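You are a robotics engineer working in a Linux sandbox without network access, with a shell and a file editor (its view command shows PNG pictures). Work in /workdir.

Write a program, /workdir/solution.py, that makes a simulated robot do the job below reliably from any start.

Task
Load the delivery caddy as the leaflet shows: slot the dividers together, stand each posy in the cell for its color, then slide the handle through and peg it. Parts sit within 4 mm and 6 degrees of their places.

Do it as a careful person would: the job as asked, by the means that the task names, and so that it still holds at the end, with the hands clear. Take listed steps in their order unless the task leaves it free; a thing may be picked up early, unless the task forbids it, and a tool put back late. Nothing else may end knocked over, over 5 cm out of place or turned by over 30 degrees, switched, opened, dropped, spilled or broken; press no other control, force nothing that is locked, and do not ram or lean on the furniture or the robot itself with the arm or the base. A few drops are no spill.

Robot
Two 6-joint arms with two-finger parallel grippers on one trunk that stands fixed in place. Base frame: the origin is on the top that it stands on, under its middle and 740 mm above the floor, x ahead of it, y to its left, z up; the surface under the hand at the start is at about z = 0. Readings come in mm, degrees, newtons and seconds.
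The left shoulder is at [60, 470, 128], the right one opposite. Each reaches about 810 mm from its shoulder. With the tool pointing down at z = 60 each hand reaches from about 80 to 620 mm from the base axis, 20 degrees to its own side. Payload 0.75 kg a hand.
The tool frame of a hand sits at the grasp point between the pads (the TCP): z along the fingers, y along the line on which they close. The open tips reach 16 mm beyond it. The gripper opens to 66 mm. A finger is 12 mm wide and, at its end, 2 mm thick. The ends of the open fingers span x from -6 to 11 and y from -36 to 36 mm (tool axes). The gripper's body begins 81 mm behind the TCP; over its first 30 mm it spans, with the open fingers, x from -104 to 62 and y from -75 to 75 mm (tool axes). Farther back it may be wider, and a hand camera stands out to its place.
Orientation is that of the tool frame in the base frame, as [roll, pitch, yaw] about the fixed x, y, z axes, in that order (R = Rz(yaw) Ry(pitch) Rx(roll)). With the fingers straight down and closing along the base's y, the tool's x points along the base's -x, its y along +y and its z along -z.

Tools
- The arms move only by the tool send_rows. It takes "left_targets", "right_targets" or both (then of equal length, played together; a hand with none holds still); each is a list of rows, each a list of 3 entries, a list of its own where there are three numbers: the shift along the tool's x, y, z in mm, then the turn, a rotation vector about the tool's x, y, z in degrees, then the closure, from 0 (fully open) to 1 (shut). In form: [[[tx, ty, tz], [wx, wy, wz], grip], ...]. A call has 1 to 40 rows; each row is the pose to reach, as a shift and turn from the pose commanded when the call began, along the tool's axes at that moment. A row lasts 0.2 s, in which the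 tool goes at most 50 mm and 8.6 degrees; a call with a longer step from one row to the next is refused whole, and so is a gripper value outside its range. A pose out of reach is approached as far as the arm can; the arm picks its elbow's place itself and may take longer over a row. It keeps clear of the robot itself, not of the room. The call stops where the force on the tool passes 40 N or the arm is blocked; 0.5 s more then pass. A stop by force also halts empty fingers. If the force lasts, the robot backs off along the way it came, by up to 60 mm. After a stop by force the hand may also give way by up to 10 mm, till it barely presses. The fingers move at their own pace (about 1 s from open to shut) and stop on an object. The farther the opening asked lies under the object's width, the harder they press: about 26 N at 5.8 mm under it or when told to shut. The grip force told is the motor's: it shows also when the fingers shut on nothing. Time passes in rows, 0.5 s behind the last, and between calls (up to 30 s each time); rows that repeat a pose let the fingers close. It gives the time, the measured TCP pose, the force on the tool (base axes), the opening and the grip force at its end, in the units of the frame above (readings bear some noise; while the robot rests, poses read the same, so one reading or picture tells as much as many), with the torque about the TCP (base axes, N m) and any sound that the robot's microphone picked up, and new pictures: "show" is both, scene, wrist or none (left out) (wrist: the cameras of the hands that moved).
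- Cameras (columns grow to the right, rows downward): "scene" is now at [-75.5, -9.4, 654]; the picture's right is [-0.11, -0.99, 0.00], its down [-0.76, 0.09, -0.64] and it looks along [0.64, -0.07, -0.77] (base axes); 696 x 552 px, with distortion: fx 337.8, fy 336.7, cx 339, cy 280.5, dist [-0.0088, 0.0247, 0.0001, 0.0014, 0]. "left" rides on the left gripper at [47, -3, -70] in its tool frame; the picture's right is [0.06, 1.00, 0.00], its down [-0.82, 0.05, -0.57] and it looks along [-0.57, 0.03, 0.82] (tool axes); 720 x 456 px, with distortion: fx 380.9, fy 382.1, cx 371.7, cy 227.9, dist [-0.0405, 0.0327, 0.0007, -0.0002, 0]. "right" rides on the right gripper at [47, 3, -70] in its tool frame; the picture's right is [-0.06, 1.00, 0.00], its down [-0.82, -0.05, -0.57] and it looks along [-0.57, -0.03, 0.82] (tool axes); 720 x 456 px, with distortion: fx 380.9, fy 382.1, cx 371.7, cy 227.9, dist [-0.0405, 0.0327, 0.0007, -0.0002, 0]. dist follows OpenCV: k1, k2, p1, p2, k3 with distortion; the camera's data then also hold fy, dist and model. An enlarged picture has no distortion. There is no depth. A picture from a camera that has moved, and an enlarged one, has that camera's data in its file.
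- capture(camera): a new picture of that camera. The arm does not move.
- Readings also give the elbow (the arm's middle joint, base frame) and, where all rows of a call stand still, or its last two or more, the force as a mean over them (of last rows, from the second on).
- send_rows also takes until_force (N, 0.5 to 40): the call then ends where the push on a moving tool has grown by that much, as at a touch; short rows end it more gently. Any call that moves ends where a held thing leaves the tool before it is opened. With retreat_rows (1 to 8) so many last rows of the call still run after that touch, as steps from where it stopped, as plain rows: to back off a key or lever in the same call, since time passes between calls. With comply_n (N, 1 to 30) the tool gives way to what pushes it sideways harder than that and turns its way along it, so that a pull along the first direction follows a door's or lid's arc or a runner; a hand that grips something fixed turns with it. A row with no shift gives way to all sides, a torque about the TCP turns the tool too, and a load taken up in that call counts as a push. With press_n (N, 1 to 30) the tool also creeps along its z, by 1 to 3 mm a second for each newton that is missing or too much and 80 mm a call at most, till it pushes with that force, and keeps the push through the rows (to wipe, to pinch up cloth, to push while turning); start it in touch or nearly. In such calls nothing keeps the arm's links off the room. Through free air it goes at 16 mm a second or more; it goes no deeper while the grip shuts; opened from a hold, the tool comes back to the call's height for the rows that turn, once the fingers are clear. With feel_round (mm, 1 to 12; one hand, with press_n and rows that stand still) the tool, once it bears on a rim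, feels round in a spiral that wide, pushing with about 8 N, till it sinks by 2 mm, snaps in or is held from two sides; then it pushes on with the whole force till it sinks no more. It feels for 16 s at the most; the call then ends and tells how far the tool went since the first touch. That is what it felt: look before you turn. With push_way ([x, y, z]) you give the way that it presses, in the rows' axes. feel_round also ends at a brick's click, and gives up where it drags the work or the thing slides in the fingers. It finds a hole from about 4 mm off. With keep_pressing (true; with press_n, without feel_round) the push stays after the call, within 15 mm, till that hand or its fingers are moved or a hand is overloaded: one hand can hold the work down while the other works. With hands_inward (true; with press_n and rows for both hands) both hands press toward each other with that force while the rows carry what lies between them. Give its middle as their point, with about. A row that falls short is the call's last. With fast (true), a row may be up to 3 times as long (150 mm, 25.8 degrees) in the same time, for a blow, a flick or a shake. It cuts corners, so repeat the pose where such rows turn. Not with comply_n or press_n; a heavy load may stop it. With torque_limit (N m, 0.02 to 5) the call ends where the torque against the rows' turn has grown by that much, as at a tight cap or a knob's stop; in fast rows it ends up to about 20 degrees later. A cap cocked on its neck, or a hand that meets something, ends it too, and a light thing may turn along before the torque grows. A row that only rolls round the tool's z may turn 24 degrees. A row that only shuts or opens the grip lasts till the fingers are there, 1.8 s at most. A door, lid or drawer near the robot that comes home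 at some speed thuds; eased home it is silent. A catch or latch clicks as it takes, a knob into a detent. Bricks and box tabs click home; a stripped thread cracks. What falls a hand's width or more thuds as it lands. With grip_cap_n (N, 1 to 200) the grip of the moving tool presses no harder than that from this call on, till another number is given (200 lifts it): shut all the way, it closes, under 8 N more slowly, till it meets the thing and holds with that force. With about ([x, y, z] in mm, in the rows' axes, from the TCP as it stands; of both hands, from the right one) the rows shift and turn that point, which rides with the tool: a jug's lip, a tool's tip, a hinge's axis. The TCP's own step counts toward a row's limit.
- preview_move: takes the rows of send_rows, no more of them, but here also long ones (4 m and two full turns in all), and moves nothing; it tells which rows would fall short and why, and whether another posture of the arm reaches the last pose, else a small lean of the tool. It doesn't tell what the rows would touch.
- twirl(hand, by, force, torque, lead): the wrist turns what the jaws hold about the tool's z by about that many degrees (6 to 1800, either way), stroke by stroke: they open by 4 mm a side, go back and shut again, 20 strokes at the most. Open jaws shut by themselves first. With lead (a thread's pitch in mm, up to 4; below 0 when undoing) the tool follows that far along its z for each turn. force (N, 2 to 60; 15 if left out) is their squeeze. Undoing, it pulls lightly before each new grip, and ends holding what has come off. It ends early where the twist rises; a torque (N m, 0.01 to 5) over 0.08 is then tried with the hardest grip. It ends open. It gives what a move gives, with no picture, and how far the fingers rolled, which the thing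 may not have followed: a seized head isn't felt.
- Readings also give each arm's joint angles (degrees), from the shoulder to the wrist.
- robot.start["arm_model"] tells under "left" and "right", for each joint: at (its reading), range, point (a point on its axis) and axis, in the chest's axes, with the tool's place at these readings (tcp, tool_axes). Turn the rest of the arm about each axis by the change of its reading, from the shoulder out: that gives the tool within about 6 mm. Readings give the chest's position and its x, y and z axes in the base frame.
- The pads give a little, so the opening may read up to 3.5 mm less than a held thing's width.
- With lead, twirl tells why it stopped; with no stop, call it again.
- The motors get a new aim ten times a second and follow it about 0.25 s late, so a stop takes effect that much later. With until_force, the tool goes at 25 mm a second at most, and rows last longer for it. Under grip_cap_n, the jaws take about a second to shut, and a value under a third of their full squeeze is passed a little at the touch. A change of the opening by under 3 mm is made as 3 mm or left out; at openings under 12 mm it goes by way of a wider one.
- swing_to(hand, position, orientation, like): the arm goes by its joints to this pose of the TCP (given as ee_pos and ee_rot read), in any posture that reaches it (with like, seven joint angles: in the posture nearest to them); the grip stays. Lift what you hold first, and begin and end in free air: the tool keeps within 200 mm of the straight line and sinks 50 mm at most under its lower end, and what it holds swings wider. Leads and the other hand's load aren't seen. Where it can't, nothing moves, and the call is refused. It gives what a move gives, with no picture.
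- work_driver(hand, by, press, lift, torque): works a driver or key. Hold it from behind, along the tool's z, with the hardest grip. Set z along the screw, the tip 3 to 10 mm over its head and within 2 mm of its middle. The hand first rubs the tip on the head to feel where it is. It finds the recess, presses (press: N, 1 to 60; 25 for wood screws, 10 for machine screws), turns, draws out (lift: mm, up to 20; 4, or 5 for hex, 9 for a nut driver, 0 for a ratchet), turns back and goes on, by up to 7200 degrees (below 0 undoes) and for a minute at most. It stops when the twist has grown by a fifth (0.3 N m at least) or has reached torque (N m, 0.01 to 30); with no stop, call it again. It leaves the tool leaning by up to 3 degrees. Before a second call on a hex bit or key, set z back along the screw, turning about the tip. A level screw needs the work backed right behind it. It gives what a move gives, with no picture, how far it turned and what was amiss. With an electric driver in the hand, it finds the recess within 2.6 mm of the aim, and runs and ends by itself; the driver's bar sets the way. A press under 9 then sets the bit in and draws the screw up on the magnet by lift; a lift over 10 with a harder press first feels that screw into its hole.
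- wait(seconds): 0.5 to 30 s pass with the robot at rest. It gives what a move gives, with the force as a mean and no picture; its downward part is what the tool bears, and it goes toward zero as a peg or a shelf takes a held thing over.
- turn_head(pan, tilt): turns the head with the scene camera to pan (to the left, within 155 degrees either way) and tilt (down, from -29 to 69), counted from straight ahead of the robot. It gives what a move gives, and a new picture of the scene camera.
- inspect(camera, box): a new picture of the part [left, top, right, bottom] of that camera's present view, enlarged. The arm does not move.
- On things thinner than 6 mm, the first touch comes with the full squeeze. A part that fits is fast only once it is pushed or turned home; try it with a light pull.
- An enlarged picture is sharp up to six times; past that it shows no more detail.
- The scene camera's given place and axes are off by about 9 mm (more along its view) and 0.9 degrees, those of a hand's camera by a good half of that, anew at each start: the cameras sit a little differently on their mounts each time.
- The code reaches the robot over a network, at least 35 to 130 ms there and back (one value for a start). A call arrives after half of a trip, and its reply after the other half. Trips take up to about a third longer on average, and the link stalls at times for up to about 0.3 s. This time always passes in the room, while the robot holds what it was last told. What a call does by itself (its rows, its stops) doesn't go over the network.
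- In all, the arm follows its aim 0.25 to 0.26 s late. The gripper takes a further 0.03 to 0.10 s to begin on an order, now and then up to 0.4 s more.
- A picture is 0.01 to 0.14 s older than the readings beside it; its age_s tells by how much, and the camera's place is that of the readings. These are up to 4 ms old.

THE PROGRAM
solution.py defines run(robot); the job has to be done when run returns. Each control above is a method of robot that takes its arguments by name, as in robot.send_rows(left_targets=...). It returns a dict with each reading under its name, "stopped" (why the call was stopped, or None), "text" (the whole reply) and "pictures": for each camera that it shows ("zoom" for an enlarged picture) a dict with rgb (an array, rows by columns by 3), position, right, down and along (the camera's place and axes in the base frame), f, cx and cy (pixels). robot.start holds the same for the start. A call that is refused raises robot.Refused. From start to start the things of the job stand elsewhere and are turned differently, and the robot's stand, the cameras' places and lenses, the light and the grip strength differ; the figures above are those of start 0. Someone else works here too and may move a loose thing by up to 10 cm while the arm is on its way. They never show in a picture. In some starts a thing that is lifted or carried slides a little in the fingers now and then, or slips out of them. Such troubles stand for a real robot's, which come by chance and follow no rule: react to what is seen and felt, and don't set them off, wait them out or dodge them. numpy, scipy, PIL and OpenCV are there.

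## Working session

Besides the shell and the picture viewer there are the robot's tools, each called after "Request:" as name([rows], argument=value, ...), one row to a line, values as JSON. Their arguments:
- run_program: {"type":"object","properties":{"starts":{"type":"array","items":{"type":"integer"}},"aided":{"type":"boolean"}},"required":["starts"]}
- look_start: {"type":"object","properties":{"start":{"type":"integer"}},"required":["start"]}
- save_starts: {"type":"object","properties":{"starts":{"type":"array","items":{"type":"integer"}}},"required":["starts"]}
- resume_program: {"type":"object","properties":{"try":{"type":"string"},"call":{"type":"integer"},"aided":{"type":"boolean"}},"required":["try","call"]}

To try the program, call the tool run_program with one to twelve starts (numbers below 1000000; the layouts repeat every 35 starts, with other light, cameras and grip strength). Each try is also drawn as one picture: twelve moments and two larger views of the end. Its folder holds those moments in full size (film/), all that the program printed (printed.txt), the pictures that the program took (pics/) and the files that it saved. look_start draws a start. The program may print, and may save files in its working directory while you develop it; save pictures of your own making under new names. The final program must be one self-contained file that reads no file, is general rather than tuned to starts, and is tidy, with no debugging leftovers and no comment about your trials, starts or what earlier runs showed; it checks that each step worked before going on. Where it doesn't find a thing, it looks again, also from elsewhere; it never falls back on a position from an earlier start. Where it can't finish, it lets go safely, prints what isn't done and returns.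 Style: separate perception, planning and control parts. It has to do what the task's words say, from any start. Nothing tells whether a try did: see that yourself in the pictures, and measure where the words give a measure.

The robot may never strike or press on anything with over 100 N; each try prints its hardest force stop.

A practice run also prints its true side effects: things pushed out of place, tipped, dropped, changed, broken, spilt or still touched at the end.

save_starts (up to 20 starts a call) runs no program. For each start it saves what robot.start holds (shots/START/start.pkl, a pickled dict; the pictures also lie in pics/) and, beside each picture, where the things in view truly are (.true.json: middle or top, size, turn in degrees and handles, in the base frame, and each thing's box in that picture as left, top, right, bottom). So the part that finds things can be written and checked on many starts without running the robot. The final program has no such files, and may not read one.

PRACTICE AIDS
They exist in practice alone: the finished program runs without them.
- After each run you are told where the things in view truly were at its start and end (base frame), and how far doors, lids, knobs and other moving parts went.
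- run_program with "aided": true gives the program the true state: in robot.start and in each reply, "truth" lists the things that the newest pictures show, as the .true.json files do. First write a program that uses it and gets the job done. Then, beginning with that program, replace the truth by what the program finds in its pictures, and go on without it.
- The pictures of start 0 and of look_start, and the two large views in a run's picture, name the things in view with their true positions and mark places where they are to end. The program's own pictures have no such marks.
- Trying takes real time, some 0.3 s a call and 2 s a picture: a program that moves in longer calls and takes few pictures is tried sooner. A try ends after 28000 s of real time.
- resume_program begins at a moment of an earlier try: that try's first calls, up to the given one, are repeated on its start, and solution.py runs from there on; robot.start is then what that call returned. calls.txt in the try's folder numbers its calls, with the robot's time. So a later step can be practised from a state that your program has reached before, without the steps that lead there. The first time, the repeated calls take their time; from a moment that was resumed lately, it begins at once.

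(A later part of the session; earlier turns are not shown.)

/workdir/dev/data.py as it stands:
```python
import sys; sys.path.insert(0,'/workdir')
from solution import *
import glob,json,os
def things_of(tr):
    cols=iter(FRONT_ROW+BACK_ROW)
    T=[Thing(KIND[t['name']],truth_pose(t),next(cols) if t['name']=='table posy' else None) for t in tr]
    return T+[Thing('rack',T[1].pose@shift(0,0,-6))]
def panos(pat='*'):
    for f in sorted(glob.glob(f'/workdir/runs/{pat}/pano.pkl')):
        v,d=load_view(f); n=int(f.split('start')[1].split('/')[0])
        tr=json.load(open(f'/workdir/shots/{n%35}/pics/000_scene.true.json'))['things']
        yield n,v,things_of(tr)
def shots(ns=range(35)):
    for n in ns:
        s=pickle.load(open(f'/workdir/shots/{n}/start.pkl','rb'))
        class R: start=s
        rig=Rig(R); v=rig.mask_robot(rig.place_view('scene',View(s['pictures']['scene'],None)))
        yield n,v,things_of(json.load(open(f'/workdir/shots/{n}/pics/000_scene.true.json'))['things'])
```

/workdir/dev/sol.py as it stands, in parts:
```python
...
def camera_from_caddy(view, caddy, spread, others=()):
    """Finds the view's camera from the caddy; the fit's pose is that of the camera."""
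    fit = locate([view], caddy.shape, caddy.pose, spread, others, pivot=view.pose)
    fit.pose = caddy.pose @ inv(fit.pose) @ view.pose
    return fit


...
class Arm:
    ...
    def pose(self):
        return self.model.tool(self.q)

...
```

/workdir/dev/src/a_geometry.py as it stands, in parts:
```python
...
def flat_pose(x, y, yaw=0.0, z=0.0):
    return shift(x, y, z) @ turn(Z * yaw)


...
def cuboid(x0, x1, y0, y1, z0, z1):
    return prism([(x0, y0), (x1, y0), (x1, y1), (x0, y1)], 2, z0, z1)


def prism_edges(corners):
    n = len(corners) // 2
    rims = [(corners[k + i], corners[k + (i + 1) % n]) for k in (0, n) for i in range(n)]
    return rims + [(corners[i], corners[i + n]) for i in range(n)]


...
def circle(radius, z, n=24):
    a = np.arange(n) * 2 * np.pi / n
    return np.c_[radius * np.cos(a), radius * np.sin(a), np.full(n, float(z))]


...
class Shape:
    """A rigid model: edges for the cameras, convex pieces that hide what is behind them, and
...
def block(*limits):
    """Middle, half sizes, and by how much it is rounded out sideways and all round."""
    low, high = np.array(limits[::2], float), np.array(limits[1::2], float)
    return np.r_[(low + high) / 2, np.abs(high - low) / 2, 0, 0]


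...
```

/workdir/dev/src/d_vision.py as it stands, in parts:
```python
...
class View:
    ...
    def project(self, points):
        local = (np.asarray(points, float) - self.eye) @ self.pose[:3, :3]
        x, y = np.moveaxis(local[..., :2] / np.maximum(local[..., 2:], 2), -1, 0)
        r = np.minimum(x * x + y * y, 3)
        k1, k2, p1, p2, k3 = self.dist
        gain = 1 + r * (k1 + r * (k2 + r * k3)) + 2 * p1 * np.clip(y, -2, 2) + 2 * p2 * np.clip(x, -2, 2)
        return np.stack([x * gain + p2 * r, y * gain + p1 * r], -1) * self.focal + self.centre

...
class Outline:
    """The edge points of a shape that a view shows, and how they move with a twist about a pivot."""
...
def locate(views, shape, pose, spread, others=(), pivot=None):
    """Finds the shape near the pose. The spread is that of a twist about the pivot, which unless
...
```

View /workdir/dev/m.png

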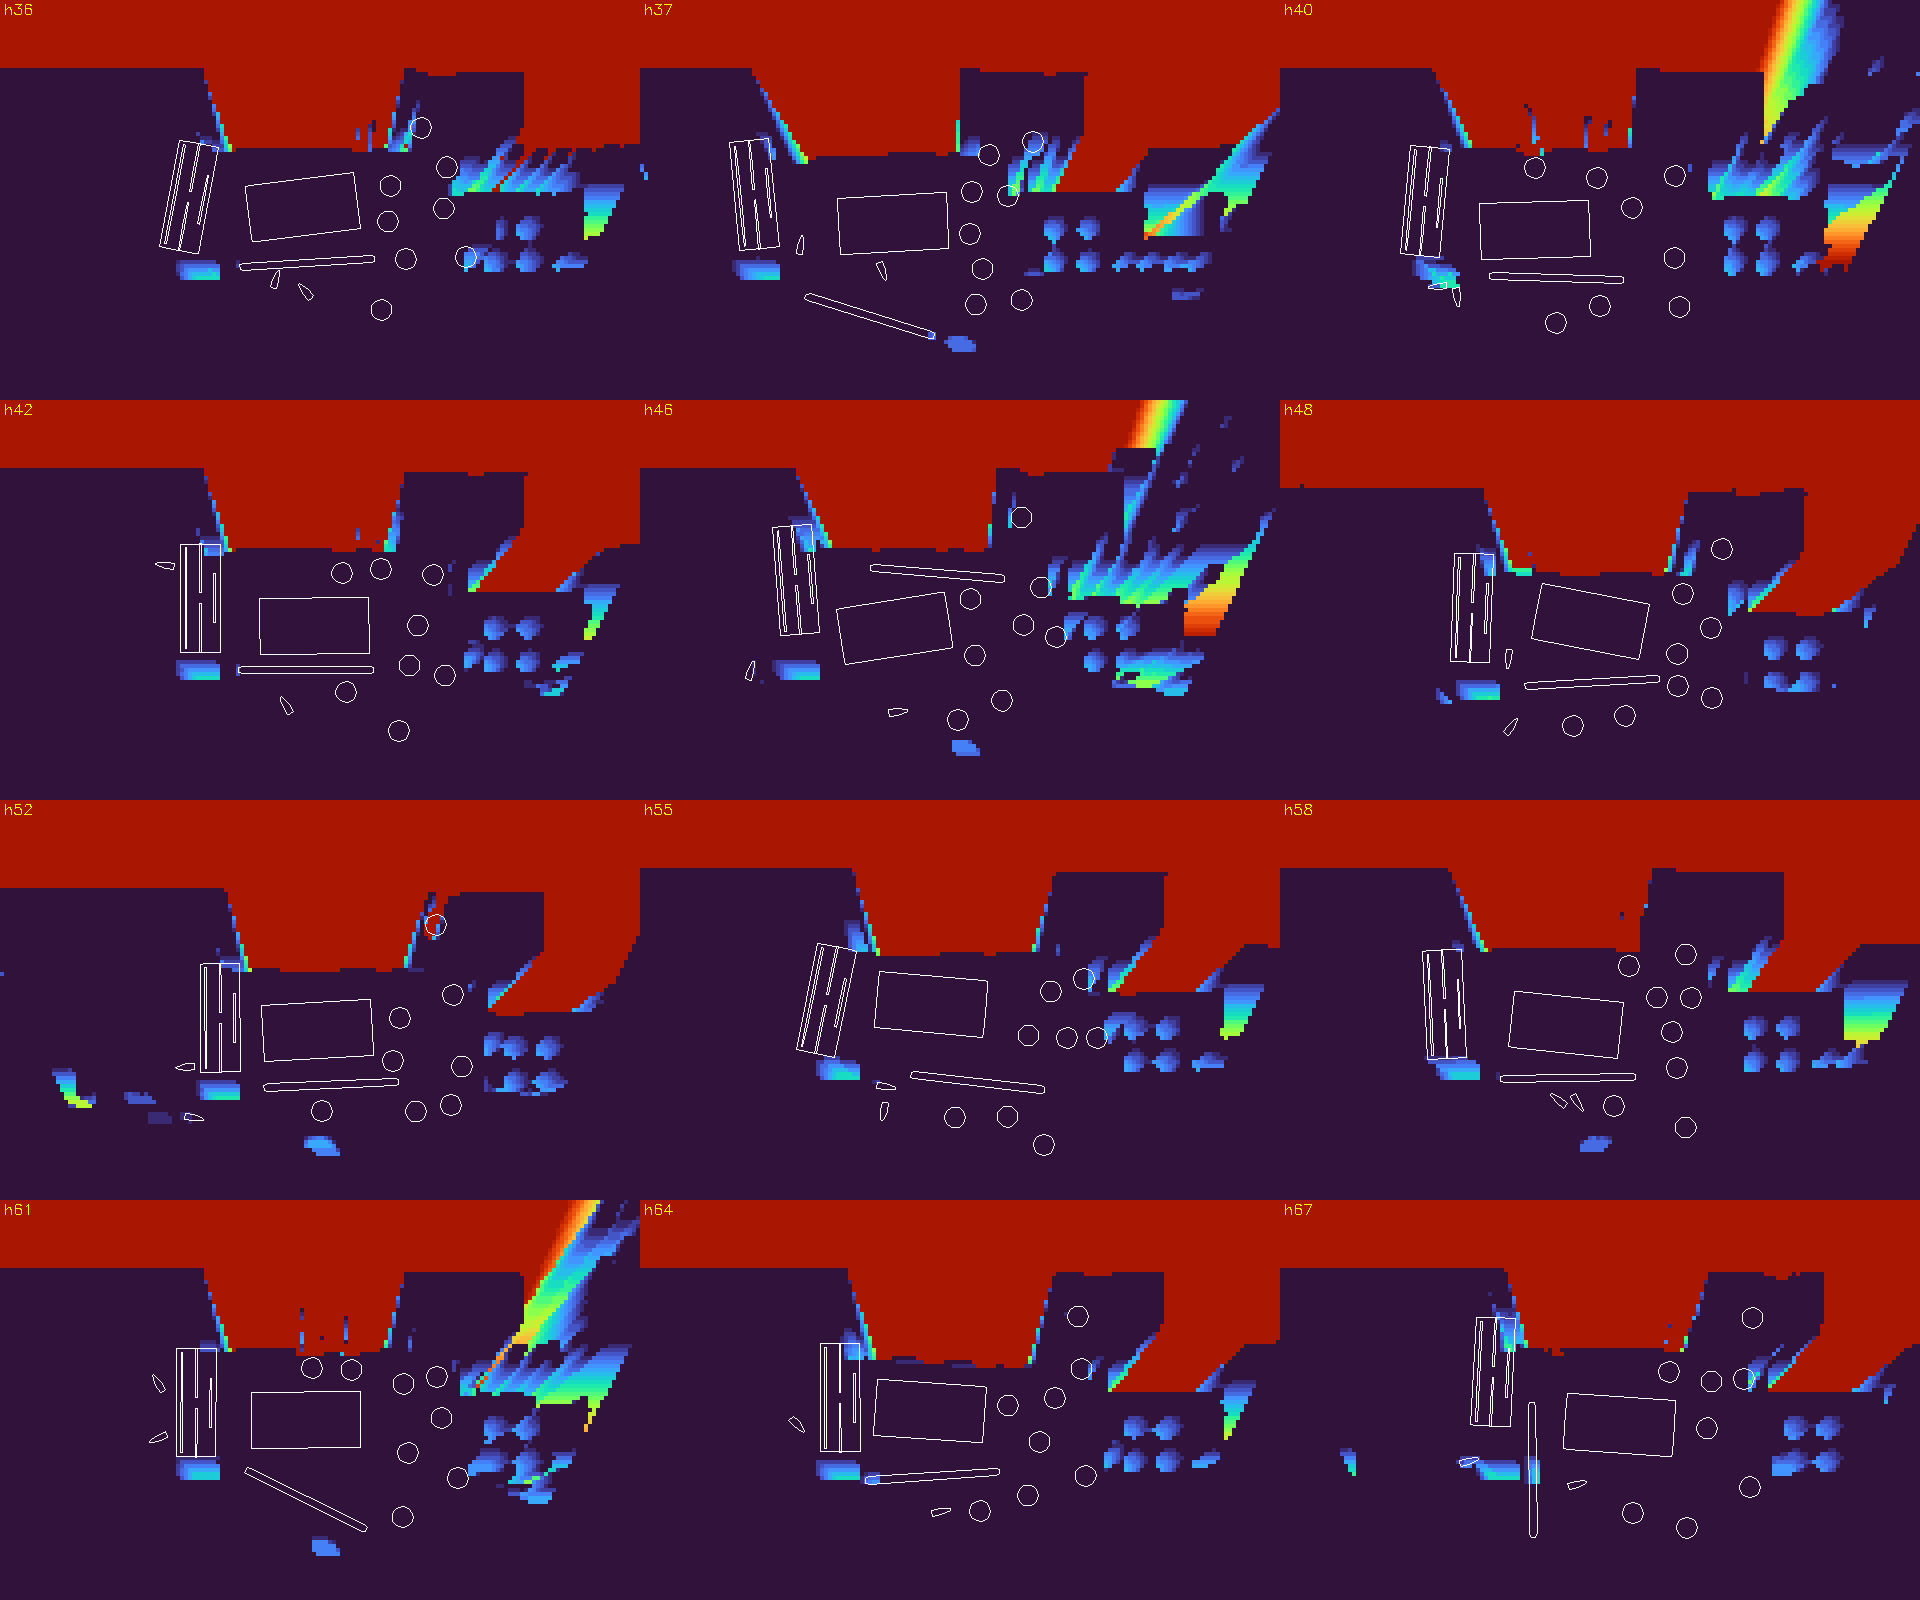

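```bash
cd /workdir/dev && sed -i "s/T\[1\].pose@shift(0,0,-6)/T[1].pose@shift(0,-36,-6)/" data.py trace.py && cat > p4.py <<'EOF'
from data import *
ims=[]
for n,v,T in panos('011*'):
    if n not in (42,37,52): continue
    v.pose=camera_from_caddy(v,T[0],[6,6,12,1,1,1]).pose
    c={42:(222,300),37:(222,500),52:(170,250)}[n]
    p=v.project([(*c,15)])[0].astype(int); im=cv2.resize(cv2.convertScaleAbs(v.rgb[p[1]-50:p[1]+50,p[0]-100:p[0]+100,::-1],alpha=1.4),None,fx=3,fy=3,interpolation=cv2.INTER_CUBIC)
    res=[]
    for L,W,H in itertools.product((40,45,50),(13,15,18),(20,26,30,34)):
        pc=cuboid(-L,L,-W,W,0,H); s=Shape(prism_edges(pc),[pc],[block(-L,L,-W,W,0,H)])
        f=locate([v],s,flat_pose(*c,90),(6,6,0,0,0,1)); res.append((round(f.quality,2),L,W,H,f.pose[:2,3].round(0),f,s))
    res.sort(key=lambda r:-r[0]); print(n,[r[:5] for r in res[:3]])
    f,s=res[0][5:]
    for q in Outline(v,s,f.pose,f.pose,[]).pixels: cv2.circle(im,tuple(np.int32((q-p+(100,50)+.5)*3)),1,(0,255,0))
    ims.append(im)
cv2.imwrite('m.png',np.hstack(ims))
EOF
python3 p4.py
```

```text
37 [(np.float64(0.83), 45, 13, 34, array([213., 495.])), (np.float64(0.82), 50, 18, 20, array([224., 503.])), (np.float64(0.79), 45, 18, 20, array([224., 505.]))]
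42 [(np.float64(0.83), 45, 18, 20, array([222., 300.])), (np.float64(0.83), 45, 18, 26, array([219., 298.])), (np.float64(0.81), 45, 13, 30, array([221., 297.]))]
52 [(np.float64(0.84), 45, 13, 34, array([161., 244.])), (np.float64(0.77), 45, 15, 34, array([163., 245.])), (np.float64(0.76), 40, 13, 34, array([161., 239.]))]
```

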